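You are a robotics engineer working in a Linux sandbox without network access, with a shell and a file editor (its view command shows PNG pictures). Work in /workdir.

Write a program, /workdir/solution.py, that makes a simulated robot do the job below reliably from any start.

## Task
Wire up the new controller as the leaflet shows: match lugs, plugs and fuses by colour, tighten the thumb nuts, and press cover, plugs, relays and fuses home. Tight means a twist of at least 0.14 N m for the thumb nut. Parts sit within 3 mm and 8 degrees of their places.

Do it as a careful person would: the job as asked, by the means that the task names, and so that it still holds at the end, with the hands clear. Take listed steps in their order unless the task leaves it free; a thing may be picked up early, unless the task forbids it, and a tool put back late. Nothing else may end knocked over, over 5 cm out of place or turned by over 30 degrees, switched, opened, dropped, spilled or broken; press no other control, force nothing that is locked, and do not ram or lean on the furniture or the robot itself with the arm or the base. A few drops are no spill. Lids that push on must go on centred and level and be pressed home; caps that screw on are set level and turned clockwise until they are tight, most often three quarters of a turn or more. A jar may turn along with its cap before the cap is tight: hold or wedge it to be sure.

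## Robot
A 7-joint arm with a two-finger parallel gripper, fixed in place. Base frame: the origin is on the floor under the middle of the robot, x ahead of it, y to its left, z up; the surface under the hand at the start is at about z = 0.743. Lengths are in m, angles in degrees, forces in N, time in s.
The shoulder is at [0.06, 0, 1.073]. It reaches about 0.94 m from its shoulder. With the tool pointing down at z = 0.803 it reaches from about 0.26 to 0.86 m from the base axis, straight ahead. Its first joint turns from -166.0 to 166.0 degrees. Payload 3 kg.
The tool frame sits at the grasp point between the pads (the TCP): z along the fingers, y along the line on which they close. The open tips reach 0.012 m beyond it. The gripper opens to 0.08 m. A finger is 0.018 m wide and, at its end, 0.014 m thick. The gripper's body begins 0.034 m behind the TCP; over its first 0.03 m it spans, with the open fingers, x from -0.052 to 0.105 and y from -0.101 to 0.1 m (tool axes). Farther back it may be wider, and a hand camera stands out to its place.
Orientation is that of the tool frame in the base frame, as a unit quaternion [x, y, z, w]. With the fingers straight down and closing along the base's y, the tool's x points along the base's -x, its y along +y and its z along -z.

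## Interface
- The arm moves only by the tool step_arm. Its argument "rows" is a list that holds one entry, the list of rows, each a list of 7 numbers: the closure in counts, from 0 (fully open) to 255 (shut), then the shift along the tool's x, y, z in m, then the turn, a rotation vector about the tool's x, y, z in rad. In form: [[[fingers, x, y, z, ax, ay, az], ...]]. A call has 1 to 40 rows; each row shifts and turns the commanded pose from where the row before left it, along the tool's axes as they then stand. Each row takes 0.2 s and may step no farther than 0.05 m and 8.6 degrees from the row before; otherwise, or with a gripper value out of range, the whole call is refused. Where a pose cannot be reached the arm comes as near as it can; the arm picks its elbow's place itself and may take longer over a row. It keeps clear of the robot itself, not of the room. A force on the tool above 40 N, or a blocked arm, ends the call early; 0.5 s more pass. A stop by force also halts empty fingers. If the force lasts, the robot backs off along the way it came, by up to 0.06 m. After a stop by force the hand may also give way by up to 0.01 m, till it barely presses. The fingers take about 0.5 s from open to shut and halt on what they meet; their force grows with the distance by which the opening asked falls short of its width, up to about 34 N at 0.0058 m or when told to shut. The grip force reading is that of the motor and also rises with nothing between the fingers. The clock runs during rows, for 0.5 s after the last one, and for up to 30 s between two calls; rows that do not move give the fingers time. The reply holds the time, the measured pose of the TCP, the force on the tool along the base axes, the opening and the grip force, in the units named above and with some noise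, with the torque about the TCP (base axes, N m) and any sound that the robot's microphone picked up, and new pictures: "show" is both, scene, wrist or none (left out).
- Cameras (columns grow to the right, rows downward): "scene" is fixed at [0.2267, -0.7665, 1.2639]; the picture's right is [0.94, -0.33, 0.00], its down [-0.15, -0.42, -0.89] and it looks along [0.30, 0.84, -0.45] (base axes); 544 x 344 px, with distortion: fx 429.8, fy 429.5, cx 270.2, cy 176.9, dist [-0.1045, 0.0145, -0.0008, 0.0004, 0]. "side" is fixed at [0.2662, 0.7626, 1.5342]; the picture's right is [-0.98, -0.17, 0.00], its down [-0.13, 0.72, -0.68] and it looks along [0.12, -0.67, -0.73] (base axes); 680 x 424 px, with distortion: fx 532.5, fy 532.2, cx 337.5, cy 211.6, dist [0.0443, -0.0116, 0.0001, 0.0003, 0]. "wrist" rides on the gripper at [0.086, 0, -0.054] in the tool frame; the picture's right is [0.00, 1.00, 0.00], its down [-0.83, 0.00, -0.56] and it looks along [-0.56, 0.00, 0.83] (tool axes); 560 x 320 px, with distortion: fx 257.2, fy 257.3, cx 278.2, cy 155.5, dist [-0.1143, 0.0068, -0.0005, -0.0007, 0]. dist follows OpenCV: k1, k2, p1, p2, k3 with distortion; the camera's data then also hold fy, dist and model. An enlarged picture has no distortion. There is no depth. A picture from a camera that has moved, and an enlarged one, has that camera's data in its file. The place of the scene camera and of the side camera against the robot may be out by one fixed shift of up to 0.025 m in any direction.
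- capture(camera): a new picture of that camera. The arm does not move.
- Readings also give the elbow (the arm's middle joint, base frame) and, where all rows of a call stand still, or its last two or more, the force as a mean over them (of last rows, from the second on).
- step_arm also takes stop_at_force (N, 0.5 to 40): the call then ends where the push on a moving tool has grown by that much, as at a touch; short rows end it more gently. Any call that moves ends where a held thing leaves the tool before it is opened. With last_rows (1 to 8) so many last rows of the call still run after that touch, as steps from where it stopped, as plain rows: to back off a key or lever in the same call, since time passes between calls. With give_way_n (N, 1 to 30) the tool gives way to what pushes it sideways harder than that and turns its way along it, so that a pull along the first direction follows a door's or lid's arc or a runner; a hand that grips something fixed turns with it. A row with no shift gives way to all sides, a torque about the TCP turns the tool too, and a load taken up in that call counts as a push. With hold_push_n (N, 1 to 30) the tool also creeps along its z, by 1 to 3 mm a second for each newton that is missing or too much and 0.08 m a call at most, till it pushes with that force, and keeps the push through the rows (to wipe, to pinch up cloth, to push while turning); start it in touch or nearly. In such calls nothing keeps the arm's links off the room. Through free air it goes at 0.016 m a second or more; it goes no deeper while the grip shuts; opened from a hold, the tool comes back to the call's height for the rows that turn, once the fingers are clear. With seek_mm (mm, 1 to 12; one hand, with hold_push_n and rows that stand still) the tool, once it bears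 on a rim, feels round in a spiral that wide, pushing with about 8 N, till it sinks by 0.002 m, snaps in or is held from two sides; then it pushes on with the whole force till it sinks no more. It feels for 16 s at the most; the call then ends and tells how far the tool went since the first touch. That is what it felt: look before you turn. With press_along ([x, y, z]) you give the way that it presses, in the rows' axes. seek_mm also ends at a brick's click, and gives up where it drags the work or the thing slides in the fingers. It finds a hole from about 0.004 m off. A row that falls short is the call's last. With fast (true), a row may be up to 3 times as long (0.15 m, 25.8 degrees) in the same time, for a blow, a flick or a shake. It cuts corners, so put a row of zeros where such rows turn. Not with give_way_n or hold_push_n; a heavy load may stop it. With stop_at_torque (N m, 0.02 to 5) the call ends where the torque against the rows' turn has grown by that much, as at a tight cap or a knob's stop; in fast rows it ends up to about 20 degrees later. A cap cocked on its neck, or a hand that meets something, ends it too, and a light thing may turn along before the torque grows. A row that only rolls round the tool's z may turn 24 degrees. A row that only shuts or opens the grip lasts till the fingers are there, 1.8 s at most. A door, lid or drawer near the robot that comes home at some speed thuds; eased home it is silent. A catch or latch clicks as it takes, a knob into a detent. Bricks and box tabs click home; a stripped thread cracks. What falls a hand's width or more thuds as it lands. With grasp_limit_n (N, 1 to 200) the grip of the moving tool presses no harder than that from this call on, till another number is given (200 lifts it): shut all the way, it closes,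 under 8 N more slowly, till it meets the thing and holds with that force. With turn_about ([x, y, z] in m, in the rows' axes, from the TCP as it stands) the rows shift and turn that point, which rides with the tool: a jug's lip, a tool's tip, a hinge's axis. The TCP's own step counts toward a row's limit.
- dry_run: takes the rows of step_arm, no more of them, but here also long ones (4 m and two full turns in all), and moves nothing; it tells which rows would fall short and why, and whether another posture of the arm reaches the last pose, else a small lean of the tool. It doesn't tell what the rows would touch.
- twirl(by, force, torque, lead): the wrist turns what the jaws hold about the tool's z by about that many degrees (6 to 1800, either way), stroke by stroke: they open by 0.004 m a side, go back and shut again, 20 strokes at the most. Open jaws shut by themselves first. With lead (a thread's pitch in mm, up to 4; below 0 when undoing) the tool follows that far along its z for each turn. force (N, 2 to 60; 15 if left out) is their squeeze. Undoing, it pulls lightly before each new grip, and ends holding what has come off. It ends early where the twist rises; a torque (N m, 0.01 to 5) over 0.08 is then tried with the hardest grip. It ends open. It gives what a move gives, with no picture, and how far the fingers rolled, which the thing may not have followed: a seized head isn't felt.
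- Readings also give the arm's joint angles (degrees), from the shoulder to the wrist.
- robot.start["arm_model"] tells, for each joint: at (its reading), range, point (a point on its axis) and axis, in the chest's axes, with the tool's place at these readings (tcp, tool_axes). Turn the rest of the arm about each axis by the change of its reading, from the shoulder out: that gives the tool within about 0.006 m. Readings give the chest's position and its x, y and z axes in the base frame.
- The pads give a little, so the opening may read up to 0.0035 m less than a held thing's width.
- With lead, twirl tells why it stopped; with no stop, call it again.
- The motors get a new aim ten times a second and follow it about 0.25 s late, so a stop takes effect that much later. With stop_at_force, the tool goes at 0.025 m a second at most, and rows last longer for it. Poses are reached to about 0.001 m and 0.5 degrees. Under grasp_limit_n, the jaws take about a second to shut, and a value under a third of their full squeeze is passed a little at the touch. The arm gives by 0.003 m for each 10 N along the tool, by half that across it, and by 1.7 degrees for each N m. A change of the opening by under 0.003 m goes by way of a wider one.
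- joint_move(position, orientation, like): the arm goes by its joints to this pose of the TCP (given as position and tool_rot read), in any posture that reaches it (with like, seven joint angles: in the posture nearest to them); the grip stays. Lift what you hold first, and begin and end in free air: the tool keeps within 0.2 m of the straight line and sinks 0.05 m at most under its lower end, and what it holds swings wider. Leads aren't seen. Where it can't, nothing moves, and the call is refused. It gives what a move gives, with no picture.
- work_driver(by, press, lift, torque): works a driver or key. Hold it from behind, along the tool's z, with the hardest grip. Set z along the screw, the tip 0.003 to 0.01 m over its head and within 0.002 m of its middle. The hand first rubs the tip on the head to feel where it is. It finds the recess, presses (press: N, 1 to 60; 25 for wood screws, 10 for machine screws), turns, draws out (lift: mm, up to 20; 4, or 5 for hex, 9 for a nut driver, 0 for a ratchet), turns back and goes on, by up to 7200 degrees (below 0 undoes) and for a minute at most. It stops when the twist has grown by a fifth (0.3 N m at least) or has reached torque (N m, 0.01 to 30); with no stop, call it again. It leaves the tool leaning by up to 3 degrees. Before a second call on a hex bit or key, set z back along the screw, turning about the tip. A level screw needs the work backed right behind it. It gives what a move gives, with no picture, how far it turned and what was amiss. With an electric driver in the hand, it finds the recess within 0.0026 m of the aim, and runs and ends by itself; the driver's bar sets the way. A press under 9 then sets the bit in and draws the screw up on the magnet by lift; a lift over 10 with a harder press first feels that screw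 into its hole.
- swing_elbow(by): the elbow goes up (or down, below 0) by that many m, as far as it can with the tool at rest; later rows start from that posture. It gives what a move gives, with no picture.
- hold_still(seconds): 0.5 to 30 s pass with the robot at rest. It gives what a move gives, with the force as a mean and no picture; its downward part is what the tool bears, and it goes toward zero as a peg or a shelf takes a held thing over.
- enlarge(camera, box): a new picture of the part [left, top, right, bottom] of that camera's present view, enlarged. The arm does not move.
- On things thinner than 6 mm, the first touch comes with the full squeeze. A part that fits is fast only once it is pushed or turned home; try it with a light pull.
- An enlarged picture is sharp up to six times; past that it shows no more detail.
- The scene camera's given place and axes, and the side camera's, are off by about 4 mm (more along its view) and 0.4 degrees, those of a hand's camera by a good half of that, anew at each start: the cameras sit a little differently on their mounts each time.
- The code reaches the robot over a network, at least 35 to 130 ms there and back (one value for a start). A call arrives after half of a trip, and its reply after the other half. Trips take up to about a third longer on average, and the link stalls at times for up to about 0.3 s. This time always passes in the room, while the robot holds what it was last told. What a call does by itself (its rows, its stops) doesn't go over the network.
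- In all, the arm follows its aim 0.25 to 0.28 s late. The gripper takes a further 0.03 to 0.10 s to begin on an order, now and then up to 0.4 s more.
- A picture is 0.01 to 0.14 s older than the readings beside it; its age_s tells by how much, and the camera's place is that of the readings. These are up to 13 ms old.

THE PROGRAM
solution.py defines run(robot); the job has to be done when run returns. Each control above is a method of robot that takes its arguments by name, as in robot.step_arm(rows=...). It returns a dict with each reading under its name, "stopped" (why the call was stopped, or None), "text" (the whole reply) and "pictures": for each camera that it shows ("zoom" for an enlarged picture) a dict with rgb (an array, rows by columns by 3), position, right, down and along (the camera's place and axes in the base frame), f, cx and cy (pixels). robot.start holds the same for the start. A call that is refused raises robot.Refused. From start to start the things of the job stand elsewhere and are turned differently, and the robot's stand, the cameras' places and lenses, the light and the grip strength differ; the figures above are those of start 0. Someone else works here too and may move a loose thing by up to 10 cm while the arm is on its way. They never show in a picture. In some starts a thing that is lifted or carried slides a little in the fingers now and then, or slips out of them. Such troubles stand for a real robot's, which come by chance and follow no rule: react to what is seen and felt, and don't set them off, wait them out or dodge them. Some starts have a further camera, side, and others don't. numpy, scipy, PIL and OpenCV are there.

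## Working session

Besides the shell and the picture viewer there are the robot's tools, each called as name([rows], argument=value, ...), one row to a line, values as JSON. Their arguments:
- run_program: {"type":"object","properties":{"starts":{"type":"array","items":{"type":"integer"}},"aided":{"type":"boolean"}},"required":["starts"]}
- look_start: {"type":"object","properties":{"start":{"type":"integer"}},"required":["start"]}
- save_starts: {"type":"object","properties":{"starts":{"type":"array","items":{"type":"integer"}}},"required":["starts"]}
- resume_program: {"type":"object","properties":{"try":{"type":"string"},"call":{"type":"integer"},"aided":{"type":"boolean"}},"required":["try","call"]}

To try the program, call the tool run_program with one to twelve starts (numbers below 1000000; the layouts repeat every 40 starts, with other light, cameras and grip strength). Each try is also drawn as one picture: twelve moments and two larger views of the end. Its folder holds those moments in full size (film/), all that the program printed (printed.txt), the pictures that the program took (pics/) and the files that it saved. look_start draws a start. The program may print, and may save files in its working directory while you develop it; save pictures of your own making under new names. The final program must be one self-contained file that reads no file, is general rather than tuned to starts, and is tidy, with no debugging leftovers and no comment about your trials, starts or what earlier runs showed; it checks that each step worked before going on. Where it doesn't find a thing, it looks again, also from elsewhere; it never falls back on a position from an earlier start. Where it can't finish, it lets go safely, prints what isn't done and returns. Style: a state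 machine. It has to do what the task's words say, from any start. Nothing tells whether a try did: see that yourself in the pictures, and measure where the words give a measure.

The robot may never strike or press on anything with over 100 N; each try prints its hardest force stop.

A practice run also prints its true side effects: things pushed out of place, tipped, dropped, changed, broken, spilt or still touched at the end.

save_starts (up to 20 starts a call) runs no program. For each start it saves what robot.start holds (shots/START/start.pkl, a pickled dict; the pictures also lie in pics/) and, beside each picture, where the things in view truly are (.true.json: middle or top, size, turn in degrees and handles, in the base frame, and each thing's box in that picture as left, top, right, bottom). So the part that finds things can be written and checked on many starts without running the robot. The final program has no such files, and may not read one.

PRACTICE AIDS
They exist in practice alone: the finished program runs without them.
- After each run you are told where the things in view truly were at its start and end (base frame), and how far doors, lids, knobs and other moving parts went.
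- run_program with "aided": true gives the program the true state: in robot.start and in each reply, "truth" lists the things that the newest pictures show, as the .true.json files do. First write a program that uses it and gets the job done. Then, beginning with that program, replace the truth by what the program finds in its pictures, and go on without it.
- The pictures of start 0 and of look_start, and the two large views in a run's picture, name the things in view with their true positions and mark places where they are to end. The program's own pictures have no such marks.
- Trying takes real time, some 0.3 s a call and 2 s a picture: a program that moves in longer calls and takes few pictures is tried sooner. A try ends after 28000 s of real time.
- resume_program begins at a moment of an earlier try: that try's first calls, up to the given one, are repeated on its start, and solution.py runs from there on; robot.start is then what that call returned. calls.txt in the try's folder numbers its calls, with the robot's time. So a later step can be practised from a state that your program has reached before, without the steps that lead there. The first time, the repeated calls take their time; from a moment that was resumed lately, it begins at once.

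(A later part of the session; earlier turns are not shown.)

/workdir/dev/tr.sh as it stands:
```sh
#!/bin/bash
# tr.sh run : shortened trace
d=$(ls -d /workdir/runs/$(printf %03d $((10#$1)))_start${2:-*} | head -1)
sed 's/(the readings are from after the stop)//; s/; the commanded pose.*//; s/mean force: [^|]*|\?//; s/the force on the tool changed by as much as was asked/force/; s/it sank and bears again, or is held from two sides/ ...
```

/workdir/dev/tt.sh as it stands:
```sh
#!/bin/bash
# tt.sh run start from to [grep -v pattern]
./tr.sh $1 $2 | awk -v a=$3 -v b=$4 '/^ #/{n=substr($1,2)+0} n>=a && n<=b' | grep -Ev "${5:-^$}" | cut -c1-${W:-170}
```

```bash
cd /workdir; cat src/45_plan.py; cd dev; W=190 ./tt.sh 052 280 656 760 | head -120
```

```text
# --------------------------------------------------------------------------- choosing a grip

# hand: the hand's pose; held: where the part will sit in the hand; doubt: by how much more its width may be off.
Grip = collections.namedtuple("Grip", "cost hand held width doubt opening final")
# turned: by how much the hand should turn on the way so that a wire uncoils, or None.
Goal = collections.namedtuple("Goal", "cost pose turned is_seat")
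Route = collections.namedtuple("Route", "cost grip goal")


def lean_of(hands):
    return np.degrees(np.arccos(np.clip(-hands[..., 2, 2], -1, 1)))


class Hold:
    """The grips on one portion of a part that close along one axis: at some angles about it, with the pads at some points.

    A hold that is not final serves only to bring the part to a place where it is easier to take.
    """

    def __init__(self, portion, axis, angles, pads, cost=0.0, final=True, width=None):
        self.points = grid(*[np.linspace(*span(extent), 9) for extent in portion])
        extent = np.ptp(self.points, axis=0)
        self.width = width or float(extent @ np.abs(axis))
        self.area = extent.prod() / (extent @ np.abs(axis))
        ways = [apply(turn(axis, angle), Y if axis[2] else -Z) for angle in angles]
        self.hands = np.array([frame(pad, np.cross(axis, way), way) @ shift(0, 0, -3) for way in ways for pad in pads])
        self.cost, self.final = cost, final


def both_ways(portion, axis, *details, **options):
    return [Hold(portion, side * axis, *details, **options) for side in (-1, 1)]


class Planner:
    """Finds a grip that is clear of everything and within reach, where the part lies and where it is to go."""

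    LEAST_PAD_AREA = 28.0
    DETOUR = 8.0
    DRAG, RAKE = 32.0, 20.0

    def __init__(self, arm, terrain, part):
        self.arm, self.terrain, self.part = arm, terrain, part
        self.near, self.wide = terrain.relief(1), terrain.relief(3)
        self.known = {}

    def best_route(self, pose, aside):
        """Straight to the part's seat if that goes well; else, or if it is only in the way, to a stopover.

        Where room is short the fingers may close askew and, as a last resort, feel their way down among loose things.
        """
        routes, stopovers = [], None
        level, sloping = [(None, 0)], [(roll, 0) for roll in (0, -14, 14)]
        skewed = list(itertools.product((None, -14, 14), (-45, -30, -15, 15, 30, 45)))
        for slants, bold in ((level, False), (sloping, False), (skewed, False), (sloping + skewed, True)):
            if bold:
                if routes or not self.part.setbacks:
                    break
                self.near = cv2.dilate(self.terrain.fixed, disc(3))
            grips = self.grips(pose, slants)
            if not aside:
                routes += self.to_seat(grips, self.part.coil)
            if grips and not any(route.cost < 4 + self.DETOUR for route in routes):
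                stopovers = stopovers or self.part.stopovers(self, pose, aside)
                routes += self.route(grips, stopovers, 53)
            if any(route.cost < 12 + self.DETOUR for route in routes):
                break
        return min(routes, key=lambda route: route.cost, default=None)

    def to_seat(self, grips, turned=None):
        return self.route([grip for grip in grips if grip.final], [Goal(0.0, self.part.seat, turned, True)], self.part.most_lean)

    def strain(self, hand):
        """A cost that grows as the hand's pose brings a joint near its limit; infinite if it is out of reach."""
        key = tuple(np.rint(hand[:3] * (20, 20, 20, 0.1)).ravel())
            margin = min(self.arm.margin(hand), self.arm.margin(lifted(hand, 50)) + 2)
            self.known[key] = max(0.0, 20 - margin) / 8 if margin > 3 else np.inf

    def grips(self, pose, slants=((None, 0),)):
        """All ways to take the part at this pose. A slant is the closing line's slope (None: about level) and its skew."""
        return [grip for twin, hold, slant in itertools.product(self.part.symmetries, self.part.holds, slants)
                for grip in self.grips_of_hold(pose @ twin, hold, *slant)]

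    def grips_of_hold(self, pose, hold, roll, skew):
        across = (pose @ hold.hands[0])[:3, 1]
        slope = 90 - angle_between(across, Z)
        askew = slope - (np.clip(slope, -self.part.most_roll, self.part.most_roll) if roll is None else roll)
        aligned = placed(turn(Z, skew) @ turn(unit(np.cross(across, Z)), -askew) @ pose, pose[:3, 3])
        hands = aligned @ hold.hands
        hands = hands[lean_of(hands) < 53]
        if abs(askew) > 36 or not len(hands):
            return []
        body = apply(pose, hold.points)
        spanned, off_centre = np.full(len(hands), max(hold.width, np.ptp(body @ hands[0, :3, 1]))), np.zeros(len(hands))
        if skew:
            local = (np.vstack([body[::4], apply(pose, self.part.shape.points[::3])]) - hands[:, None, :3, 3]) @ hands[:, :3, :3]
            between = (np.abs(local[..., 0]) < 10.3) & (local[..., 2] < 13)
            left, right = (np.max(side * local[..., 1], axis=1, where=between, initial=0) for side in (-1, 1))
            spanned, off_centre = left + right, (right - left) / 2
        hands[:, :3, 3] += off_centre[:, None] * hands[:, :3, 1]
        hands[:, 2, 3] += np.maximum(0, self.terrain.intrusion(self.near, hands, spanned + 3) + 0.9)
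        crowding = np.clip(self.terrain.intrusion(self.wide, hands, spanned + 9), 0, 10)
        slack = 4 + sum(2.5 * (self.terrain.intrusion(self.near, hands, spanned + more) < 0) for more in (8, 12))
        local = (body - hands[:, None, :3, 3]) @ hands[:, :3, :3]
        area = hold.area * (ramp(np.abs(local[..., 0]), 10.3, 7.3) * ramp(np.abs(local[..., 2] - 3), 10.2, 8.2)).mean(axis=1)
        cost = hold.cost + 250 / (area + 1) + 0.3 * crowding + 0.15 * abs(askew) + 0.1 * abs(skew) + 0.03 * lean_of(hands)
        cost += self.part.pinch_cost(hands) + 4 * self.part.times_tried(hands)
        final = hold.final and not skew and (abs(askew) < 26 or self.part.tumbles)
        return [Grip(cost[i], hands[i], shift(0, off_centre[i], 0) @ inverse(hands[i]) @ aligned, hold.width,
                     0.3 * np.hypot(askew, skew), spanned[i] + slack[i], final)
                for i in np.flatnonzero(area > self.LEAST_PAD_AREA)]

    def route(self, grips, goals, most_lean):
        """The best pair of grip and goal, as a list of one route or none."""
        options = []
        holds = np.array([inverse(grip.held) for grip in grips]).reshape(-1, 4, 4)
        openings = np.array([grip.width + 4 for grip in grips])
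        for goal in goals:
            hands = goal.pose @ holds
            index = np.flatnonzero((lean_of(hands) < most_lean) & (np.abs(hands[:, 2, 1]) < self.part.most_slope))
            index = index[self.terrain.intrusion(self.terrain.fixed, hands[index], openings[index]) < (-0.5 if goal.is_seat else 2.5)]
            crowding = np.clip(self.terrain.intrusion(self.wide, hands[index], openings[index]) + 2, 0, 12)
            for i, cost in zip(index, goal.cost + 0.3 * crowding + 2 * lean_of(hands[index]) / most_lean):
                if goal.turned is not None:
                    cost += 14 * (abs(self.arm.attitude(hands[i])[1] - self.arm.attitude(grips[i].hand)[1] - goal.turned) > 150)
                options.append(Route(grips[i].cost + cost, grips[i], goal))
        best = Route(np.inf, None, None)
        for cost, grip, goal in sorted(options, key=lambda route: route.cost):
            if cost >= best.cost:
                break
            cost += self.strain(grip.hand) + self.strain(goal.pose @ inverse(grip.held))
            if cost < best.cost:
                best = Route(cost, grip, goal)
        return [best] if best.grip else []

    def way_out(self, pose):
        """The level direction in which the part is most easily drawn towards open ground."""
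        terrain, room = self.terrain, self.terrain.room(6)

        def hindrance(way):
            swept = apply(pose, self.part.shape.points[::4]) + np.linspace(4 * way, self.DRAG * way, 8)[:, None]
            blocked = terrain.read(terrain.fixed, swept) > swept[..., 2] + 1.5
            return 1000 * blocked.mean() - min(40, terrain.read(room, swept[-1].mean(axis=0))) + CHANCE.uniform(0, 5)

        return min(circle(1, 0, 16), key=hindrance)

    def rake(self, pose, way):
        """The hand's first and last pose for pushing the part about that way with an edge of the shut fingertips, or None."""
        corners = apply(pose, self.part.blob.corners)
        top = np.r_[corners[:, :2].mean(axis=0), corners[:, 2].max()]
        for depth, lean, angle in itertools.product((8, 6, 4), (0, 25, 45), sorted(range(-60, 61, 5), key=abs)):
            ahead = apply(turn(Z, angle), way)
            behind = ((top - corners) @ ahead).max() + 1.5 + depth * np.tan(np.radians(lean))
            hand = hand_pose(top - behind * ahead - depth * Z, heading(ahead), lean) @ shift(8.8, 0, -12.2)
            stroke = np.linspace(hand, shift(self.RAKE * ahead) @ hand, 5)
            blocked = max(*self.terrain.intrusion(self.near, stroke[:1], 1), *self.terrain.intrusion(self.terrain.fixed, stroke, 1))
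            if blocked < -0.5 and not self.part.times_tried(hand) and self.strain(hand) < 1.5:
                return hand, stroke[-1]
        return None

    def touch_point(self, pose, way):
        """The hand's pose with the shut fingertips on top of the part, from which they can draw it that way, or None."""
        corners = apply(pose, self.part.blob.corners)
        top = np.r_[corners[:, :2].mean(axis=0), corners[:, 2].max()]
        offsets = sorted(grid(range(-9, 10, 3), range(-9, 10, 3), [12.2]), key=lambda offset: norm(offset + 3 * way))
        hands = np.array([hand_pose(top + offset, yaw) for offset in offsets for yaw in range(0, 360, 15)])
        relief = cv2.dilate(self.terrain.fixed, disc(7))
        for by in np.linspace(0, self.DRAG, 5):
            hands = hands[self.terrain.intrusion(relief, shift(by * way) @ hands, 1) < -0.5]
        return next((hand for hand in hands if self.strain(hand) < 1.5), None)
 #656 t1199 settle<install p[-2.5 1.8 55.5] y90 l0 d[-2.3 -0.1 -1.4] F[-0.3 0.3 -1.3] w43.6/32 
 #657 t1200 settle<install p[-0.2 1.6 57.2] y90 l1 d[-0. -0.3 0.3] F[-0.3 -0.2 -0.8] w43.6/32 
 #658 t1216 press<seek p[0. 2.1 45.3] y90 l0 d[0. 0. 0.] F[0. 0.1 8.6] w43.6/32 went: [-0.0003, 0.0004, -0.0011] | stop 8: sank
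 #659 t1218 is_held_back<install p[-0.1 2.1 46.8] y90 l0 d[-0.1 -0. -0.1] F[0.1 0.1 0.1] w43.6/32 
 #660 t1219 is_held_back<install p[-0.1 2.1 46.8] y90 l0 d[-0.1 -0. -0.5] F[0.1 -0. -0.8] w43.6/31 
 #661 t1221 is_held_back<install p[0.2 2.5 47.7] y90 l0 d[0.2 0.4 0. ] F[0.2 0.3 -0.8] w43.6/32 
 #662 t1222 press<install p[0.1 2. 45.2] y90 l0 d[0. 0. 0.] F[-1. -0.7 4.3] w43.6/32 stop 2: the force on the tool passed its limit at 40 N 
 #663 t1223 is_held_back<install p[0.2 2.1 46.3] y90 l0 d[0.1 0.1 0.1] F[0.2 0.3 -0.6] w43.6/32 
 #664 t1224 is_held_back<install p[0.2 2.1 46.3] y90 l0 d[0.1 0.1 -0.3] F[-0.2 0.1 -0.9] w43.6/31 
 #665 t1226 is_held_back<install p[0.5 1.9 47.8] y90 l0 d[0.4 -0.1 0.8] F[-0.4 2.5 -0.4] w43.6/32 
 #666 t1227 settle<install p[-0.2 2. 56.6] y90 l0 d[-0. 0. -0.3] F[1.3 0.2 -0.7] w43.6/32 
 #667 t1233 press<seek p[0.2 2.2 45.1] y90 l0 d[0. 0. 0.] F[-0.4 -0.7 7.6] w43.6/32 went: [0.0, 0.0001, 0.0] | stop 8: sank
 #668 t1235 is_held_back<install p[0.2 2.3 46.4] y90 l0 d[-0. 0.1 -0.2] F[0.2 0.6 -0.1] w43.6/31 
 #669 t1236 is_held_back<install p[0.2 2.3 46.4] y90 l0 d[-0. 0.1 -0.6] F[-0. -0.1 -0.6] w43.6/31 
 #670 t1238 is_held_back<install p[0.2 2.3 46.4] y90 l0 d[-0. 0.1 -1. ] F[0.2 -0.1 -0.7] w43.6/32 
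 #671 t1239 is_held_back<install p[0.2 2.3 46.4] y90 l0 d[-0. 0.1 -1.4] F[-0.1 0.1 -0.6] w43.6/32 
 #672 t1240 is_held_back<install p[0.5 2.6 47. ] y90 l1 d[0.3 0.4 -1.2] F[-2.7 -0.2 -0.6] w43.6/32 
cover: it does not go in
== recover cover (after call 672, cpu 69)
 #673 t1242 recover p[0.6 1.8 59.4] y90 l0 d[0.1 -0.8 0.4] F[-0.1 -0.6 -1.2] w43.6/31 
 #674 t1243 travel<carry p[0.5 2.3 66.4] y90 l0 d[0.6 0.3 1.5] F[0.1 0.3 -0.7] w43.6/31 
 #675 view 100 pose_in_hand<carry at [1. 0. 55.]
 fit pose_in_hand q0.98 at[0.6 0.8 68.3] x[0. 1. 0.01] z[-0. -0.01 1. ]
== put_in cover (after call 675, cpu 70)
 #676 t1245 settle<install p[-0.2 1.8 56.5] y90 l1 d[-0. -0.2 0.8] F[0.2 -0.4 0. ] w43.6/31 
 #677 t1253 press<seek p[0.4 2.2 45.2] y90 l1 d[0. 0. 0.] F[-0.5 -0.1 8.8] w43.6/31 went: [-0.0002, -0.0002, -0.0042] | stop 8: sank
 #678 t1254 is_held_back<install p[0.4 2. 46.1] y90 l1 d[-0. -0.2 -0.7] F[-0.2 0.3 -0.4] w43.6/32 
 #679 t1256 is_held_back<install p[0.4 2. 46.1] y90 l1 d[-0. -0.2 -1.1] F[0. 0.2 -0.6] w43.6/32 
 #680 t1257 is_held_back<install p[0.6 2. 47.2] y90 l1 d[0.2 -0.2 -0.4] F[-0.3 -0.1 -0.6] w43.6/31 
 #681 t1258 press<install p[0.1 2.3 44.6] y90 l1 d[0. 0. 0.] F[-0.2 -0.9 3.8] w43.6/32 stop 2: the force on the tool passed its limit at 40 N 
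 #682 t1260 is_held_back<install p[0.2 1.9 45.8] y90 l1 d[0.1 -0.4 0.3] F[-0.5 2.7 -0.5] w43.6/32 
 #683 t1261 is_held_back<install p[0.3 1.9 45.7] y90 l1 d[0.2 -0.4 -0.2] F[-0.6 3.1 0.1] w43.6/31 
 #684 t1262 is_held_back<install p[0.2 2. 45.5] y90 l1 d[0.1 -0.3 -0.8] F[-0.2 0.6 0.2] w43.6/31 
 #685 t1264 is_held_back<install p[0.2 1.9 45.5] y90 l1 d[0.1 -0.4 -1.2] F[-0. 0.4 -0.1] w43.6/32 
 #686 t1265 is_held_back<install p[0.3 2.1 47. ] y90 l1 d[0.2 -0.2 -0.1] F[-0.1 0. -0.4] w43.6/31 
 #687 t1266 settle<install p[0. 1.3 55.8] y90 l1 d[0.1 -0.8 0.1] F[-0. 0.2 0.3] w43.6/31 
 #688 t1274 press<seek p[0.4 2. 45.1] y90 l1 d[0. 0. 0.] F[-0.7 -0.8 10.7] w43.7/32 went: [0.0, 0.0, -0.0041] | stop 8: sank
 #689 t1275 is_held_back<install p[0.6 2.3 45.1] y90 l1 d[0.2 0.3 -1.9] F[-2.3 -0.4 -0.1] w43.6/32 
 #690 t1276 is_held_back<install p[0.5 2.5 46.8] y90 l1 d[0.1 0.5 -0.6] F[-3. -0.9 -0.5] w43.6/31 
cover: it does not go in
== recover cover (after call 690, cpu 70)
 #691 t1278 recover p[0.7 3.7 59.1] y90 l1 d[0.2 1.2 0.3] F[0.5 -0.5 -0.3] w43.6/31 
== put_back cover (after call 691, cpu 70)
 #692 t1284 travel<carry p[199.2 329.8 39.3] y179 l1 d[-0.8 0.3 -1. ] F[-0.2 0.8 -0.3] w43.6/32 
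 #693 view 101 pose_in_hand<carry at [201. 330. 29.]
 fit pose_in_hand q1.00 at[200.9 330. 42.1] x[-1. 0.02 -0. ] z[-0. -0. 1.]
== set_down cover (after call 693, cpu 71)
 #694 t1286 settle<set_down p[200.9 330.7 31.1] y178 l1 d[0.9 1.3 -0.4] F[-1.1 -0.3 -0.8] w43.6/32 
 #695 t1286 settle<set_down p[200.4 329.3 31.1] y178 l1 d[0.4 -0.1 -0.3] F[-0.8 -0. -1.1] w43.6/31 
 #696 t1288 touch<set_down p[200.2 327.8 17.7] y178 l1 d[0.1 -1.6 1.3] F[0.5 -0.6 1.6] w43.6/32 
 #697 t1290 let_go<set_down p[200.1 327.8 17.7] y178 l1 d[0. -1.6 1.3] F[-0.2 -0. 0.4] w51.9/0 
 #698 t1291 let_go<set_down p[198.6 328.7 47. ] y178 l1 d[-1.5 -0.7 0.6] F[0.5 0.9 0.2] w51.9/0 
== search cover (after call 698, cpu 71)
 #699 t1297 travel<look_around p[135.8 328.7 237.1] y0 l3 d[-0.9 -0.9 1. ] F[-0.3 0.3 0.8] w51.9/0 
 #700 view 102 look_around<search at [202. 330. 5.]
 fit lying_pose q0.90 at[153.2 328.9 20.4] x[-1. 0.03 0. ] z[0. 0. 1.]
 #701 t1300 travel<identify p[153.3 319. 193.2] y89 l5 d[0.3 -2. 0.3] F[0.9 1.1 0.1] w51.9/0 
 #702 view 103 identify<search at [153. 329. 20.]
 fit identify q0.73 at[153.1 329. 20.1] moved[-1.4 -1.1 -1. -1.4 0.7 0.3]
 fit identify q1.00 at[203.6 327.7 20.3] x[-1. 0.02 0.01] z[0.01 0.04 1. ]
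 #703 t1303 travel<identify p[204.6 382.5 181.5] y89 l27 d[-0.4 -2.4 -1.7] F[0.3 -1.5 -0.1] w51.9/0 
 #705 t1304 look<identify p[204.9 382.2 182. ] y88 l27 d[-0.1 -2.7 -1.2] F[-0.2 0.2 -0.2] w51.9/0 
 #706 view 104 identify<search at [204. 328. 20.]
 fit identify q1.00 at[203. 327.6 20.3] moved[-0.6 -0. -0.1 0.5 -0.5 -0.2]
 fit identify q1.00 at[203. 327.7 20.2] x[-1. 0.03 -0. ] z[0. 0.03 1. ]
== plan cover (after call 706, cpu 75)
 route cost 2.5 w44/53 y-1 l-0 m56 -> seat y90 l0 m25 coil None
== approach cover (after call 706, cpu 75)
 #707 t1310 travel<approach p[202.5 326.2 70.6] y-1 l0 d[-0.6 -1.4 0.5] F[0.1 0. 0. ] w53.6/0 
 #708 view 105 approach at [203. 327. 8.]
 fit approach q1.00 at[202.6 327.5 20.2] moved[-0.4 -0.2 0. 1.2 -0.1 -0. ]
 fit approach q1.00 at[203. 327.6 20.2] moved[0.4 0.1 0. -0.9 0.1 0. ]
== pick_up cover (after call 708, cpu 75)
 #709 t1312 settle<reach_down p[203.1 325.9 39.8] y-1 l0 d[0. -1.7 0.7] F[-0.3 -0.2 1.1] w53.6/0 
 #710 t1312 settle<reach_down p[202.6 326.8 38.8] y-1 l0 d[-0.4 -0.8 -0.3] F[0.2 -0.1 0.1] w53.6/0 
 #711 t1313 settle<reach_down p[203.5 327.1 38.8] y-1 l0 d[0.4 -0.5 -0.3] F[-0.1 0.7 0.2] w53.6/0 
 #712 t1315 touch<reach_down p[203.3 327. 20.4] y-1 l0 d[0.3 -0.6 0.3] F[-0.3 -0.3 1.1] w53.6/0 
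 #713 t1317 grasp<pick_up p[203.2 326.9 20.2] y-1 l0 d[0.2 -0.7 0.1] F[0.3 0.2 -0.2] w43.9/7 
 #714 t1318 grasp<pick_up p[203.3 326.9 20.2] y-1 l0 d[0.3 -0.7 0.1] F[0.3 -0.2 0.2] w43.8/16 
 #715 t1318 grasp<pick_up p[203.3 326.9 20.2] y-1 l0 d[0.3 -0.7 0.1] F[-0.2 -0.1 0. ] w43.5/31 
 #716 t1320 pick_up p[202.9 326.6 51.5] y-1 l0 d[-0.1 -1. 1.4] F[-0.2 0.2 -0.6] w43.5/31 
 #717 t1326 travel<carry p[-0.6 -0.5 64.5] y90 l0 d[-0.6 -0.8 -1. ] F[0.3 -0.4 -0.8] w43.5/32 
 #718 view 106 pose_in_hand<carry at [-1. -1. 53.]
 fit pose_in_hand q1.00 at[-0.4 0.9 64.8] x[-0. 1. 0.] z[-0. -0. 1.]
== put_in cover (after call 718, cpu 76)
 #719 t1328 settle<install p[-1.7 0.3 57.1] y90 l0 d[-1.5 0. -0.1] F[0.2 0.3 0. ] w43.5/32 
 #720 t1328 settle<install p[-0.5 0.2 57.5] y90 l1 d[-0.3 -0.1 0.2] F[0.3 0. 0.2] w43.5/32 
 #721 t1340 press<seek p[0.3 -0.7 46.1] y91 l0 d[0. 0. 0.] F[0.2 0.1 7.8] w43.5/32 went: [0.0002, -0.0007, -0.0011] | stop 8: sank
 #722 t1342 is_held_back<install p[0.2 -0.6 46.8] y91 l0 d[-0.1 0.1 -0.8] F[0. 0.1 0.3] w43.5/31 
 #723 t1343 is_held_back<install p[0. -0.6 47.6] y91 l0 d[-0.3 0.1 -0.4] F[0. 0.1 -0.5] w43.5/31 
 #724 t1345 is_held_back<install p[0.2 -0.5 48.6] y91 l0 d[-0.1 0.2 0.2] F[0.3 -0. -0.4] w43.5/31 
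 #725 t1347 press<install p[0.4 -0.8 45.9] y91 l0 d[0. 0. 0.] F[-4.5 -0.8 25.3] w43.5/31 
 #726 t1348 is_held_back<install p[0.3 -0.9 45.8] y91 l0 d[-0.1 -0.1 -4. ] F[-0.8 -2.1 11.2] w43.5/32 
 #727 t1350 is_held_back<install p[0.2 -0.7 45.8] y91 l0 d[-0.2 0.1 -6. ] F[-0.2 -0.7 3. ] w43.5/31 
 #728 t1351 is_held_back<install p[0.2 -0.8 46.6] y91 l0 d[-0.2 -0. -6. ] F[-0.2 -0. -0.2] w43.5/32 
 #729 t1353 is_held_back<install p[0.2 -0.8 47.5] y91 l0 d[-0.2 -0. -5.5] F[0.2 -0. -0.6] w43.5/32 
 #730 t1354 settle<install p[-0.5 0.4 56.6] y90 l0 d[-0.3 0.2 -0.7] F[-0.1 0.5 0.4] w43.5/31 
 #731 t1372 press<seek p[0.1 -0.1 45.4] y89 l1 d[0. 0. 0.] F[0.3 -0.7 8.3] w43.5/32 went: [0.0002, 0.0003, -0.0006]
 #732 t1374 is_held_back<install p[0.1 -0.2 45.7] y89 l1 d[-0. -0.1 -1.3] F[2.5 -1.2 -0.4] w43.5/32 
 #733 t1375 is_held_back<install p[0.1 -0.1 45.8] y89 l1 d[-0. -0. -1.6] F[4. -3.9 -1.3] w43.5/32 
 #734 t1376 is_held_back<install p[0.1 0. 47. ] y89 l0 d[-0. 0.1 -0.8] F[4.1 -4.5 -2.7] w43.5/32 
cover: it does not go in
== recover cover (after call 734, cpu 76)
 #735 t1378 recover p[-0.7 -1.9 59.3] y88 l0 d[-0.8 -1.9 0.3] F[6.1 -6.9 -4.5] w43.7/32 
 #736 t1380 travel<carry p[-1. -0.8 64.6] y88 l0 d[-0.8 -1. -0.7] F[-0.7 -0.8 0.3] w43.7/32 
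 #737 view 107 pose_in_hand<carry at [-1. -1. 53.]
 fit pose_in_hand q0.71 at[-1.1 1.1 67.8] x[0.03 1. 0.07] z[0. -0.07 1. ]
== put_in cover (after call 737, cpu 76)
 #738 t1381 settle<install p[-1.1 -0.6 56.3] y88 l3 d[-0.8 -1.2 0.6] F[0.7 -0.5 0.3] w43.9/32 
 #739 t1382 settle<install p[-0.6 0.7 55.2] y89 l3 d[-0.3 0.1 -0.5] F[-0.5 0.2 0.6] w43.9/32 
 #740 t1383 settle<install p[-0.7 0.8 54.7] y89 l3 d[-0.4 0.2 -1. ] F[-1.1 0.5 1. ] w43.9/32 
 #741 t1393 press<seek p[0.4 0.1 45.3] y90 l2 d[0. 0. 0.] F[-1.5 0.9 7.7] w43.6/31 went: [0.0003, -0.0004, -0.0002] | stop 8: the force on the tool passed its limit at 40 N 
 #742 t1394 is_held_back<install p[0.5 0. 46.3] y90 l2 d[0.1 -0.1 -0.5] F[-0.3 -0.1 -0.7] w43.6/32 
 #743 t1396 is_held_back<install p[0.3 -0.1 47.1] y90 l2 d[-0.1 -0.2 -0.1] F[-0. -0.1 -0.2] w43.6/32 
 #744 t1397 press<install p[0.4 0.2 45. ] y90 l2 d[0. 0. 0.] F[-1. -1.3 3.4] w43.6/32 stop 2: the force on the tool passed its limit at 40 N 
 #745 t1398 is_held_back<install p[0.4 0.2 46. ] y90 l2 d[-0. -0. 0.1] F[-0.1 -0.2 -0.2] w43.6/31 
 #746 t1400 is_held_back<install p[0.4 0.2 46. ] y90 l2 d[-0. -0. -0.3] F[0.1 0.1 -0.8] w43.6/32 
 #747 t1401 is_held_back<install p[0.4 0.2 46. ] y90 l2 d[-0. -0.1 -0.7] F[-0.1 0.1 -0.6] w43.6/31 
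 #748 t1402 is_held_back<install p[0.3 0.3 47. ] y90 l2 d[-0.1 0. -0.1] F[0. -0.3 -0.6] w43.6/32 
 #749 t1404 settle<install p[-1.5 0.6 55.2] y90 l3 d[-1.2 0.1 -0.5] F[0.4 -0.1 -1. ] w43.6/31 
```

```bash
cd /workdir/dev; W=170 ./tt.sh 052 280 750 870 'is_held_back|settle|grasp|view|fit (identify|approach|lying)|== ' | head -70; echo; for s in 275 279 281 287 298 310; do echo "--- $s"; awk '/== put_in cover/{f=1} /== check cover/{f=0} f' ../runs/052_start$s/trace.txt | grep -E 'press|cover' | cut -c1-190; done
```

```text
 #752 t1424 press<seek p[-0.1 -0.5 44.3] y90 l3 d[0. 0. 0.] F[-0.7 -0.5 8.4] w43.6/32 went: [-0.0001, -0.0011, -0.0012]
cover: it does not go in
 #759 t1433 recover p[-1.8 -0.8 57.7] y91 l3 d[-1.7 -0.3 -0.6] F[0.5 0.5 0.2] w43.6/31 
 #760 t1440 travel<carry p[200.5 328.8 39.3] y-1 l3 d[-3.1 1. -1.1] F[0.2 -0.3 -0.6] w43.6/32 
 fit pose_in_hand q0.96 at[200.3 328.7 41.6] x[1. -0.02 -0. ] z[0. -0.01 1. ]
 #764 t1444 touch<set_down p[204.2 326.9 18.2] y-1 l3 d[0.6 -0.8 1.2] F[0.1 0. 1.4] w43.6/32 
 #765 t1445 let_go<set_down p[204.2 326.9 17.2] y-1 l3 d[0.6 -0.8 0.2] F[0.3 0. 0.6] w51.5/0 
 #766 t1447 let_go<set_down p[203.1 328.1 47.3] y-1 l3 d[-0.6 0.4 0.3] F[-0.6 -0.9 0.1] w51.5/0 
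 #767 t1449 travel<look_around p[137.1 327.7 236. ] y0 l3 d[-0.5 0.1 -0.1] F[-0. 0.2 -0.3] w51.5/0 
 #769 t1452 travel<identify p[148. 320.5 192.8] y89 l5 d[-0.5 -0.1 -0.4] F[-0.5 -0.3 -0.9] w51.5/0 
 #771 t1454 travel<identify p[205.9 385.6 182.8] y89 l27 d[-0.1 0.8 -0.3] F[-0.2 -0.4 0.1] w51.5/0 
 route cost 3.2 w44/53 y179 l-0 m56 -> seat y90 l0 m25 coil None
 #773 t1461 travel<approach p[208.8 327.5 73.9] y179 l0 d[-0.7 0.3 2.8] F[0.5 -0.2 -0.2] w53.5/0 
 #778 t1466 touch<reach_down p[210.9 326.8 20. ] y179 l0 d[1.5 -0.4 -0.9] F[-0.7 -0.4 0. ] w53.5/0 
 #782 t1472 pick_up p[210.6 328.4 50.3] y179 l0 d[1.1 1.2 -0.6] F[0.5 -1.6 -0.7] w43.8/32 
 #783 t1478 travel<carry p[0.5 -5.7 62.4] y90 l0 d[0.6 0.8 -2.9] F[0.7 0.4 -1. ] w43.8/32 
 fit pose_in_hand q1.00 at[0.6 0.8 62.5] x[0. 1. -0.] z[0. 0. 1.]
 #788 t1493 press<seek p[-0.1 -7.6 46.2] y90 l1 d[0. 0. 0.] F[-0.1 -0.9 8.1] w43.8/32 went: [-0.0002, -0.0009, -0.0011] | stop 8: sank
 #791 t1498 press<install p[0.5 -7.8 45.9] y90 l1 d[0. 0. 0.] F[-5.7 0.1 24.7] w43.8/31 
 #800 t1517 press<seek p[0.2 -7.5 45.6] y89 l0 d[0. 0. 0.] F[-1.6 -0.2 6.8] w43.7/32 went: [-0.0002, -0.0004, -0.0002] | stop 8: sank
cover: it does not go in
 #805 t1524 recover p[0.2 -7.5 60.3] y89 l0 d[-0.2 -0.3 0.6] F[-0.4 0.7 -0.7] w43.6/31 
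 #806 t1525 travel<carry p[0.3 -7. 64.7] y89 l0 d[0.4 -0.5 -0.8] F[0.3 -0.1 -0.7] w43.6/32 
 fit pose_in_hand q0.98 at[0.4 0.5 66.2] x[-0.01 1. 0.01] z[-0. -0.01 1. ]
 #810 t1536 press<seek p[0.2 -8.6 45.4] y89 l1 d[0. 0. 0.] F[-0.8 -1.1 7.6] w43.6/31 went: [0.0003, -0.0016, -0.0006] | stop 8: sank
 #813 t1540 press<install p[0. -8.3 45.1] y89 l0 d[0. 0. 0.] F[-1.4 -0.7 4.4] w43.6/31 stop 2: the force on the tool passed its limit at 40 N 
 #819 t1549 press<seek p[0.1 -7.8 45. ] y89 l1 d[0. 0. 0.] F[-1.1 -1.5 3.3] w43.6/32 went: [-0.0001, -0.0003, -0.0047] | stop 8: the force on the tool passed its limit at
cover: it does not go in
 #822 t1553 recover p[-0.3 -7.7 57.5] y89 l0 d[-0.4 0.4 -1.2] F[-0.7 -0.2 0. ] w43.6/32 
 #823 t1560 travel<carry p[211. 326.5 39. ] y178 l1 d[0.2 -0.6 -1.9] F[0.3 -0.4 -0.5] w43.6/31 
 fit pose_in_hand q0.95 at[205.4 326.8 41.1] x[-1. 0.02 0.01] z[0.01 0. 1. ]
 #826 t1564 touch<set_down p[210.7 327.5 18.5] y178 l1 d[-0.1 0.4 1.2] F[-0.4 -0.3 2.2] w43.6/32 
 #827 t1564 let_go<set_down p[210.7 327.1 16.2] y178 l1 d[-0.1 0. -1.1] F[-0.1 0.4 0.8] w51.5/0 
 #828 t1566 let_go<set_down p[211.3 326. 47. ] y178 l1 d[0.5 -1. -0.3] F[0.7 0.6 0. ] w51.5/0 
 #829 t1572 travel<look_around p[139.6 328.1 235.1] y-0 l3 d[0.5 0.7 -1. ] F[0.5 0.3 -0.1] w51.5/0 
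 #831 t1575 travel<identify p[140.5 321.9 192.6] y89 l5 d[0.7 0.7 -0.8] F[-0.5 -0. -0.4] w51.5/0 
 #833 t1577 travel<identify p[204.8 386.5 180.8] y89 l27 d[0.3 1.6 -2.5] F[0.8 0.3 0.1] w51.5/0 
 route cost 3.4 w44/53 y-1 l0 m55 -> seat y90 l-0 m26 coil None
 #835 t1584 travel<approach p[214.9 327.7 69. ] y-1 l0 d[1.9 0.3 -1.3] F[0.6 0.6 0.7] w53.9/0 
 #839 t1588 touch<reach_down p[211.6 327.7 19.5] y-1 l0 d[-1.4 0.4 -0.8] F[0.6 0.2 0.8] w53.9/0 
 #843 t1594 pick_up p[211.9 326.9 49.6] y-1 l0 d[-1.1 -0.4 -0.7] F[-0.3 -0.4 -0.3] w43.4/31 
 #844 t1600 travel<carry p[0.4 10.4 63.2] y90 l0 d[0.4 1.5 -1.2] F[0.2 0.7 -0.3] w43.4/32 
 fit pose_in_hand q0.99 at[0.5 -0.3 63.9] x[0. 1. -0.] z[-0.01 0. 1. ]
 #849 t1621 press<seek p[0.3 6.1 45. ] y91 l1 d[0. 0. 0.] F[-0.3 0.3 8. ] w43.4/31 went: [-0.0001, -0.0024, -0.0015]
 #855 t1629 let_go<install p[0.3 6.3 46.2] y91 l1 d[-0. 0.1 0. ] F[-0. 0.1 -0. ] w49.6/0 
 #856 t1631 let_go<install p[-0.3 3.5 75.7] y92 l1 d[-0.6 -2.7 -0.5] F[-0.2 -0.5 0. ] w49.6/0 
 #857 t1634 travel<look_at_seat p[27.6 -2.1 111.4] y1 l5 d[0.1 -2.1 -1.1] F[-0.4 1.2 0.7] w49.6/0 
 fit look_at_seat q1.00 at[0. -0.1 47.4] moved[0. -0.1 0.8 0.4 1.2 -0.1]
 #859 t1637 travel<look_around p[217.6 -195.4 238.7] y1 l26 d[2.8 4.6 -0.1] F[-0.1 0.1 0.4] w49.6/0 
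 #860 t1638 travel<look_around p[215.3 -201.1 239.6] y-0 l26 d[0.5 -1.1 0.8] F[-0.6 -0.1 0.7] w49.6/0 
 route cost 2.4 w20/29 y74 l1 m46 -> seat y-0 l0 m40 coil -74
 #863 t1643 travel<approach p[114.2 -248.3 61. ] y74 l1 d[1.3 -4.8 -2.7] F[-0.3 0.2 -0.2] w29.5/0 
 #864 t1644 travel<approach p[113. -243.8 64.2] y74 l1 d[0.1 -0.3 0.6] F[-0.3 -0.2 -0.7] w29.5/0 
 #869 t1649 touch<reach_down p[112.5 -242.8 13.7] y74 l1 d[-0.4 0.7 0.2] F[0. -0.2 -0.6] w29.5/0 

--- 275
== put_in cover (after call 666, cpu 78)
  #669 t1186 press<seek p[-0.  -0.  46.6] y90 l0 d[0. 0. 0.] F[-0.9  1.2  5.1] w43.7/33 mean force: [-1.47, 0.21, 5.12] | the tool went since the first touch: [-0.0003, 0.0, -0.0007] | heard
--- 279
== put_in cover (after call 570, cpu 52)
  #573 t995 press<seek p[-0.2  0.2 45.9] y90 l0 d[0. 0. 0.] F[-1.6  0.4  4.9] w43.8/27 mean force: [-1.45, -0.83, 4.86] | the tool went since the first touch: [-0.0004, -0.0001, -0.0008] | h
--- 281
== put_in cover (after call 707, cpu 50)
  #710 t1331 press<seek p[ 0.2  0.6 45. ] y90 l0 d[0. 0. 0.] F[-1.3  0.8  5.7] w43.6/22 mean force: [-1.29, 0.8, 5.7] | the tool went since the first touch: [-0.0003, 0.0001, -0.001] | stopp
  #712 t1334 press<install p[ 0.2  0.7 43.4] y90 l0 d[0. 0. 0.] F[-4.  -1.  15.8] w43.6/22 mean force: [-4.02, -0.97, 15.76] | stopped in row 5: the force on the tool passed its limit at 40 
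  #716 t1341 press<seek p[ 0.3  0.6 36.7] y90 l0 d[0. 0. 0.] F[-0.9  0.3 13.1] w43.6/22 mean force: [-0.87, 0.28, 13.13] | the tool went since the first touch: [0.0, 0.0002, -0.0124] | stopp
--- 287
== put_in cover (after call 828, cpu 160)
  #831 t1486 press<seek p[ 0.2  0.6 45.7] y90 l0 d[0. 0. 0.] F[-1.6 -0.4  5.2] w43.3/27 mean force: [-0.9, -1.43, 5.25] | the tool went since the first touch: [-0.0003, 0.0, -0.0007] | heard
--- 298
== put_in cover (after call 759, cpu 86)
  #762 t1343 press<seek p[ 0.2 -0.2 45.8] y90 l0 d[0. 0. 0.] F[-1.1  0.2  5.5] w43.5/33 mean force: [-0.64, 0.96, 5.46] | the tool went since the first touch: [-0.0003, -0.0001, -0.0007] | h
--- 310
== put_in cover (after call 735, cpu 83)
  #738 t1264 press<seek p[-0.2  0.  46.5] y90 l1 d[0. 0. 0.] F[-1.1  0.3  6.5] w43.4/22 mean force: [-0.97, -0.59, 6.5] | the tool went since the first touch: [-0.0002, -0.0002, -0.0009] | s
```

```bash
cd /workdir/dev; for r in 041 043 052 038; do for d in ../runs/${r}_start*; do s=${d##*start}; echo "--- $r $s L$((s%40))"; awk '/== put_in cover/{f=1} /== check cover/{f=0} f' $d/trace.txt | grep -E 'press<' | head -4 | sed -e 's/ d\[[^]]*\]//' -e 's/mean force: \[[^]]*\]//' -e 's/the tool went since the first touch/went/' -e 's/  */ /g' | cut -c1-230; done; done 2>/dev/null | head -150
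```

```text
--- 041 243 L3
 #626 t1045 press<seek p[ 0. 0.3 45.2] y90 l0 F[-1.7 0.5 4.7] w43.6/35 | went: [-0.0004, 0.0, -0.0008] | heard: snap | stopped in row 8: it sank and bears again, or is held from two sides; the commanded pose is now the measured on
--- 041 244 L4
 #593 t1064 press<seek p[-0. 0.3 47. ] y90 l10 F[-1. -0.2 5. ] w43.8/30 | went: [0.0, -0.0001, -0.0007] | heard: snap | stopped in row 8: it sank and bears again, or is held from two sides; the commanded pose is now the measured o
--- 041 245 L5
 #632 t1122 press<seek p[ 0.2 -0.9 46. ] y90 l0 F[-0.7 -0.4 5.1] w43.6/29 | went: [0.0001, -0.0004, -0.0007] | heard: snap | stopped in row 8: it sank and bears again, or is held from two sides; the commanded pose is now the measu
--- 041 248 L8
 #600 t1022 press<seek p[-0. 0.9 45.9] y90 l0 F[-0.4 1.3 5.3] w43.3/39 | went: [-0.0002, 0.0004, -0.0009] | stopped in row 8: it sank and bears again, or is held from two sides; the commanded pose is now the measured one
--- 041 249 L9
 #763 t1265 press<seek p[-0.1 -2.2 45.4] y90 l0 F[-1.7 0.8 6.2] w43.4/42 | went: [-0.0005, -0.0001, -0.0008] | stopped in row 8: it sank and bears again, or is held from two sides; the commanded pose is now the measured one
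--- 041 250 L10
 #573 t976 press<seek p[ 0.1 0. 46.2] y90 l0 F[-1.1 -0.2 6.2] w43.4/41 | went: [-0.0002, 0.0, -0.0004] | heard: snap | stopped in row 8: it sank and bears again, or is held from two sides; the commanded pose is now the measured on
--- 041 252 L12
 #585 t1048 press<seek p[ 0.3 -0.4 46.8] y90 l0 F[-0.9 0.2 5. ] w43.3/28 | went: [-0.0001, 0.0003, -0.0007] | heard: snap | stopped in row 8: it sank and bears again, or is held from two sides; the commanded pose is now the measur
--- 041 253 L13
--- 041 254 L14
 #663 t1065 press<seek p[-0.7 -0.5 46.7] y90 l0 F[-1.5 1.6 7.1] w43.4/28 | went: [-0.0008, -0.0002, -0.0063] | stopped in row 8: it sank and bears again, or is held from two sides; the commanded pose is now the measured one
 #667 t1071 press<install p[-0.7 -0.5 46.4] y90 l0 F[-7. -0.6 24. ] w43.4/28 | heard: snap
--- 041 255 L15
 #610 t1029 press<seek p[-0.1 -1.6 47. ] y90 l0 F[-1.8 -0. 5.2] w43.3/37 | went: [-0.0004, 0.0, -0.0007] | heard: snap | stopped in row 8: it sank and bears again, or is held from two sides; the commanded pose is now the measured 
--- 041 256 L16
 #583 t980 press<seek p[ 0.1 -1. 45.2] y90 l0 F[-2. -0.4 5.4] w43.3/42 | went: [0.0001, -0.0003, -0.0006] | heard: snap | stopped in row 8: it sank and bears again, or is held from two sides; the commanded pose is now the measured
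--- 041 260 L20
 #738 t1279 press<seek p[ 0.2 1.2 45.2] y90 l0 F[-1.2 0.6 5.1] w43.7/33 | went: [-0.0003, 0.0001, -0.0007] | heard: snap | stopped in row 8: it sank and bears again, or is held from two sides; the commanded pose is now the measure
--- 043 261 L21
 #586 t1010 press<seek p[ 0.4 -0.4 47. ] y90 l0 F[-1. -0.5 5.5] w43.3/36 | went: [-0.0001, 0.0, -0.0008] | stopped in row 8: it sank and bears again, or is held from two sides; the commanded pose is now the measured one
--- 043 262 L22
 #717 t1267 press<seek p[-0.1 -1.1 46.1] y90 l0 F[-1.6 -0.2 6.8] w43.8/20 | went: [0.0002, -0.0002, -0.0008] | heard: snap | stopped in row 8: it sank and bears again, or is held from two sides; the commanded pose is now the measu
--- 043 263 L23
 #741 t1238 press<seek p[-0.2 0.7 45.3] y90 l0 F[-2.1 -0.9 7.8] w43.6/38 | went: [0.0, -0.0007, -0.006] | heard: snap | stopped in row 8: it sank and bears again, or is held from two sides; the commanded pose is now the measured o
--- 043 264 L24
 #1097 t2044 press<seek p[-0. 0.6 45.5] y90 l0 F[-0.2 -0.6 5.5] w43.6/31 | went: [0.0, 0.0, -0.0006] | heard: snap | stopped in row 8: it sank and bears again, or is held from two sides; the commanded pose is now the measured one
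--- 043 265 L25
 #676 t1175 press<seek p[ 0.1 8. 46.2] y90 l0 F[-2.1 0.9 7.1] w43.8/32 | went: [-0.0005, 0.0, -0.006] | stopped in row 8: it sank and bears again, or is held from two sides; the commanded pose is now the measured one
 #681 t1183 press<install p[ 0. 8.2 46.2] y90 l0 F[-6.6 0.1 23.9] w43.8/32 | heard: snap
--- 043 266 L26
 #622 t1072 press<seek p[-0.2 0.3 46.9] y90 l0 F[-0.6 -0.1 5.1] w43.6/32 | went: [0.0001, 0.0, -0.0009] | stopped in row 8: it sank and bears again, or is held from two sides; the commanded pose is now the measured one
--- 043 267 L27
 #595 t1012 press<seek p[-0.1 -0.6 46.7] y90 l1 F[-1.2 -0.2 5.3] w43.4/40 | went: [0.0001, -0.0001, -0.0008] | heard: snap | stopped in row 8: it sank and bears again, or is held from two sides; the commanded pose is now the measu
--- 043 268 L28
 #591 t1046 press<seek p[ 0.3 0.2 45.6] y90 l0 F[0.2 0.9 5.1] w43.6/37 | went: [0.0, 0.0004, -0.0007] | heard: snap | stopped in row 8: it sank and bears again, or is held from two sides; the commanded pose is now the measured one
--- 043 269 L29
 #685 t1223 press<seek p[-0.2 -3.2 46.2] y90 l0 F[-0.5 -0.4 7.7] w43.6/35 | went: [0.0024, -0.0025, -0.0077] | heard: snap | stopped in row 8: it sank and bears again, or is held from two sides; the commanded pose is now the measu
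--- 043 271 L31
 #643 t1090 press<seek p[-0.2 1. 46. ] y90 l0 F[-0.7 1.6 5.4] w43.8/21 | went: [-0.0001, 0.0001, -0.0009] | stopped in row 8: it sank and bears again, or is held from two sides; the commanded pose is now the measured one
--- 043 272 L32
 #630 t1126 press<seek p[ 0.1 -0.2 46.3] y90 l0 F[-1.1 0.3 4.7] w43.3/24 | went: [0.0, -0.0002, -0.0007] | heard: snap | stopped in row 8: it sank and bears again, or is held from two sides; the commanded pose is now the measured 
--- 043 274 L34
 #589 t1014 press<seek p[-0.1 -0.5 45.5] y90 l0 F[-1.2 0.1 5.6] w43.7/31 | went: [-0.0001, -0.0005, -0.0008] | stopped in row 8: it sank and bears again, or is held from two sides; the commanded pose is now the measured one
 #593 t1021 press<install p[ 0. -0.5 45.4] y90 l0 F[-6.8 0.3 24.5] w43.7/31 | heard: snap
--- 052 275 L35
 #669 t1186 press<seek p[-0. -0. 46.6] y90 l0 F[-0.9 1.2 5.1] w43.7/33 | went: [-0.0003, 0.0, -0.0007] | heard: snap | stopped in row 8: it sank and bears again, or is held from two sides; the commanded pose is now the measured on
--- 052 276 L36
 #788 t1239 press<seek p[ 0.2 -0.1 45.4] y90 l0 F[-0.3 0.1 4.5] w43.4/41 | went: [-0.0001, 0.0002, -0.0007] | heard: snap | stopped in row 8: it sank and bears again, or is held from two sides; the commanded pose is now the measur
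--- 052 277 L37
 #1135 t1983 press<seek p[-0.2 -4.2 46.9] y90 l20 F[-1. 0.8 4.7] w43.5/38 | went: [-0.0003, 0.0001, -0.0007] | heard: snap | stopped in row 8: it sank and bears again, or is held from two sides; the commanded pose is now the measu
--- 052 279 L39
 #573 t995 press<seek p[-0.2 0.2 45.9] y90 l0 F[-1.6 0.4 4.9] w43.8/27 | went: [-0.0004, -0.0001, -0.0008] | heard: snap | stopped in row 8: it sank and bears again, or is held from two sides; the commanded pose is now the measure
--- 052 280 L0
 #658 t1216 press<seek p[ 0. 2.1 45.3] y90 l0 F[0. 0.1 8.6] w43.6/32 | went: [-0.0003, 0.0004, -0.0011] | stopped in row 8: it sank and bears again, or is held from two sides; the commanded pose is now the measured one
 #662 t1222 press<install p[ 0.1 2. 45.2] y90 l0 F[-1. -0.7 4.3] w43.6/32 | stopped in row 2: the force on the tool passed its limit at 40 N (the readings are from after the stop); the commanded pose is now the measured one
 #667 t1233 press<seek p[ 0.2 2.2 45.1] y90 l0 F[-0.4 -0.7 7.6] w43.6/32 | went: [0.0, 0.0001, 0.0] | stopped in row 8: it sank and bears again, or is held from two sides; the commanded pose is now the measured one
 #677 t1253 press<seek p[ 0.4 2.2 45.2] y90 l1 F[-0.5 -0.1 8.8] w43.6/31 | went: [-0.0002, -0.0002, -0.0042] | stopped in row 8: it sank and bears again, or is held from two sides; the commanded pose is now the measured one
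--- 052 281 L1
 #710 t1331 press<seek p[ 0.2 0.6 45. ] y90 l0 F[-1.3 0.8 5.7] w43.6/22 | went: [-0.0003, 0.0001, -0.001] | stopped in row 8: it sank and bears again, or is held from two sides; the commanded pose is now the measured one
 #712 t1334 press<install p[ 0.2 0.7 43.4] y90 l0 F[-4. -1. 15.8] w43.6/22 | stopped in row 5: the force on the tool passed its limit at 40 N (the readings are from after the stop); the commanded pose is now the measured one
 #716 t1341 press<seek p[ 0.3 0.6 36.7] y90 l0 F[-0.9 0.3 13.1] w43.6/22 | went: [0.0, 0.0002, -0.0124] | stopped in row 8: it sank and bears again, or is held from two sides; the commanded pose is now the measured one
--- 052 282 L2
--- 052 287 L7
 #831 t1486 press<seek p[ 0.2 0.6 45.7] y90 l0 F[-1.6 -0.4 5.2] w43.3/27 | went: [-0.0003, 0.0, -0.0007] | heard: snap | stopped in row 8: it sank and bears again, or is held from two sides; the commanded pose is now the measured 
--- 052 298 L18
 #762 t1343 press<seek p[ 0.2 -0.2 45.8] y90 l0 F[-1.1 0.2 5.5] w43.5/33 | went: [-0.0003, -0.0001, -0.0007] | heard: snap | stopped in row 8: it sank and bears again, or is held from two sides; the commanded pose is now the measu
--- 052 299 L19
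 #1080 t1887 press<seek p[-0.2 -0.1 46.6] y90 l0 F[ 0.9 -0.7 5.3] w43.2/38 | went: [-0.0002, 0.0002, -0.0007] | stopped in row 8: it sank and bears again, or is held from two sides; the commanded pose is now the measured one
 #1083 t1892 press<install p[ 0.2 -0. 46.5] y90 l0 F[-5.4 -1.5 24.8] w43.2/38 | heard: snap
--- 052 304 L24
 #1283 t2363 press<seek p[-0.1 1.7 46.5] y90 l0 F[0.9 0.3 5.1] w43.4/23 | went: [0.0, 0.0004, -0.0006] | heard: snap | stopped in row 8: it sank and bears again, or is held from two sides; the commanded pose is now the measured on
--- 052 310 L30
 #738 t1264 press<seek p[-0.2 0. 46.5] y90 l1 F[-1.1 0.3 6.5] w43.4/22 | went: [-0.0002, -0.0002, -0.0009] | stopped in row 8: it sank and bears again, or is held from two sides; the commanded pose is now the measured one
--- 038 200 L0
--- 038 201 L1
 #712 t1267 press<seek p[ 0.1 0.2 46.4] y90 l0 F[-1.2 1.8 5.5] w43.6/22 | went: [-0.0004, 0.0001, -0.0007] | stopped in row 8: it sank and bears again, or is held from two sides; the commanded pose is now the measured one
 #715 t1272 press<install p[ 0.1 0.3 46.2] y90 l0 F[-6.3 -1.6 23.6] w43.6/22 | heard: snap
--- 038 202 L2
 #1197 t2240 press<seek p[ 0.2 18.5 46.3] y90 l0 F[-0.7 -0.8 5.1] w43.4/43 | went: [0.0002, -0.0001, -0.0007] | heard: snap | stopped in row 8: it sank and bears again, or is held from two sides; the commanded pose is now the meas
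--- 038 206 L6
 #627 t1131 press<seek p[ 0.1 -1.5 46.5] y90 l0 F[-1.3 -0.3 5.1] w43.6/36 | went: [-0.0002, -0.0002, -0.0007] | heard: snap | stopped in row 8: it sank and bears again, or is held from two sides; the commanded pose is now the meas
--- 038 207 L7
--- 038 211 L11
 #659 t1168 press<seek p[-0.3 0.6 46.1] y90 l0 F[-1.5 -0.2 5.2] w43.3/29 | went: [-0.0002, -0.0003, -0.0008] | stopped in row 8: it sank and bears again, or is held from two sides; the commanded pose is now the measured one
--- 038 217 L17
 #835 t1328 press<seek p[-1. -0.5 44.7] y90 l11 F[-1.5 -0.3 4.6] w43.4/44 | went: [-0.0002, -0.0002, -0.0007] | heard: snap | stopped in row 8: it sank and bears again, or is held from two sides; the commanded pose is now the meas
--- 038 218 L18
 #766 t1312 press<seek p[ 0.2 -0.5 47.1] y90 l0 F[-1.2 1.6 7.1] w43.6/22 | went: [0.0002, 0.0006, -0.0062] | stopped in row 8: it sank and bears again, or is held from two sides; the commanded pose is now the measured one
 #768 t1314 press<install p[-0. -0.7 45.9] y90 l0 F[-3.4 1.2 15.4] w44.0/22 | stopped in row 4: the force on the tool passed its limit at 40 N (the readings are from after the stop); the commanded pose is now the measured one
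 #771 t1320 press<seek p[ 0.3 -0.7 46.9] y90 l1 F[-1.3 0.3 6.8] w43.6/22 | went: [0.0, -0.0001, 0.0] | stopped in row 8: it sank and bears again, or is held from two sides; the commanded pose is now the measured one
 #783 t1336 press<seek p[ 0.1 -0.8 46.4] y90 l1 F[-1.4 1.5 7.2] w43.9/22 | went: [-0.0002, 0.0006, -0.0059] | stopped in row 8: it sank and bears again, or is held from two sides; the commanded pose is now the measured one
--- 038 219 L19
 #756 t1328 press<seek p[-0. 0.5 45.7] y90 l0 F[-0.4 -0.2 5.8] w43.5/32 | went: [-0.0002, 0.0, -0.0006] | stopped in row 8: it sank and bears again, or is held from two sides; the commanded pose is now the measured one
 #759 t1333 press<install p[ 0.1 0.1 45.6] y90 l0 F[-5.7 -1. 24.6] w43.5/32 | heard: snap
--- 038 230 L30
 #703 t1190 press<seek p[-0.2 -0.4 45.3] y90 l0 F[-1.6 -0.1 4.8] w43.6/35 | went: [-0.0003, -0.0002, -0.0007] | heard: snap | stopped in row 8: it sank and bears again, or is held from two sides; the commanded pose is now the meas
--- 038 233 L33
 #765 t1382 press<seek p[-0.3 0.1 45.8] y90 l0 F[-0.7 0.9 5.7] w43.6/22 | went: [-0.0001, 0.0, -0.0009] | stopped in row 8: it sank and bears again, or is held from two sides; the commanded pose is now the measured one
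--- 038 238 L38
 #619 t1062 press<seek p[ 0.3 -0.2 47.8] y90 l0 F[-0.8 1.7 4.4] w43.5/30 | went: [0.0, 0.0004, -0.0007] | heard: snap | stopped in row 8: it sank and bears again, or is held from two sides; the commanded pose is now the measured o
```

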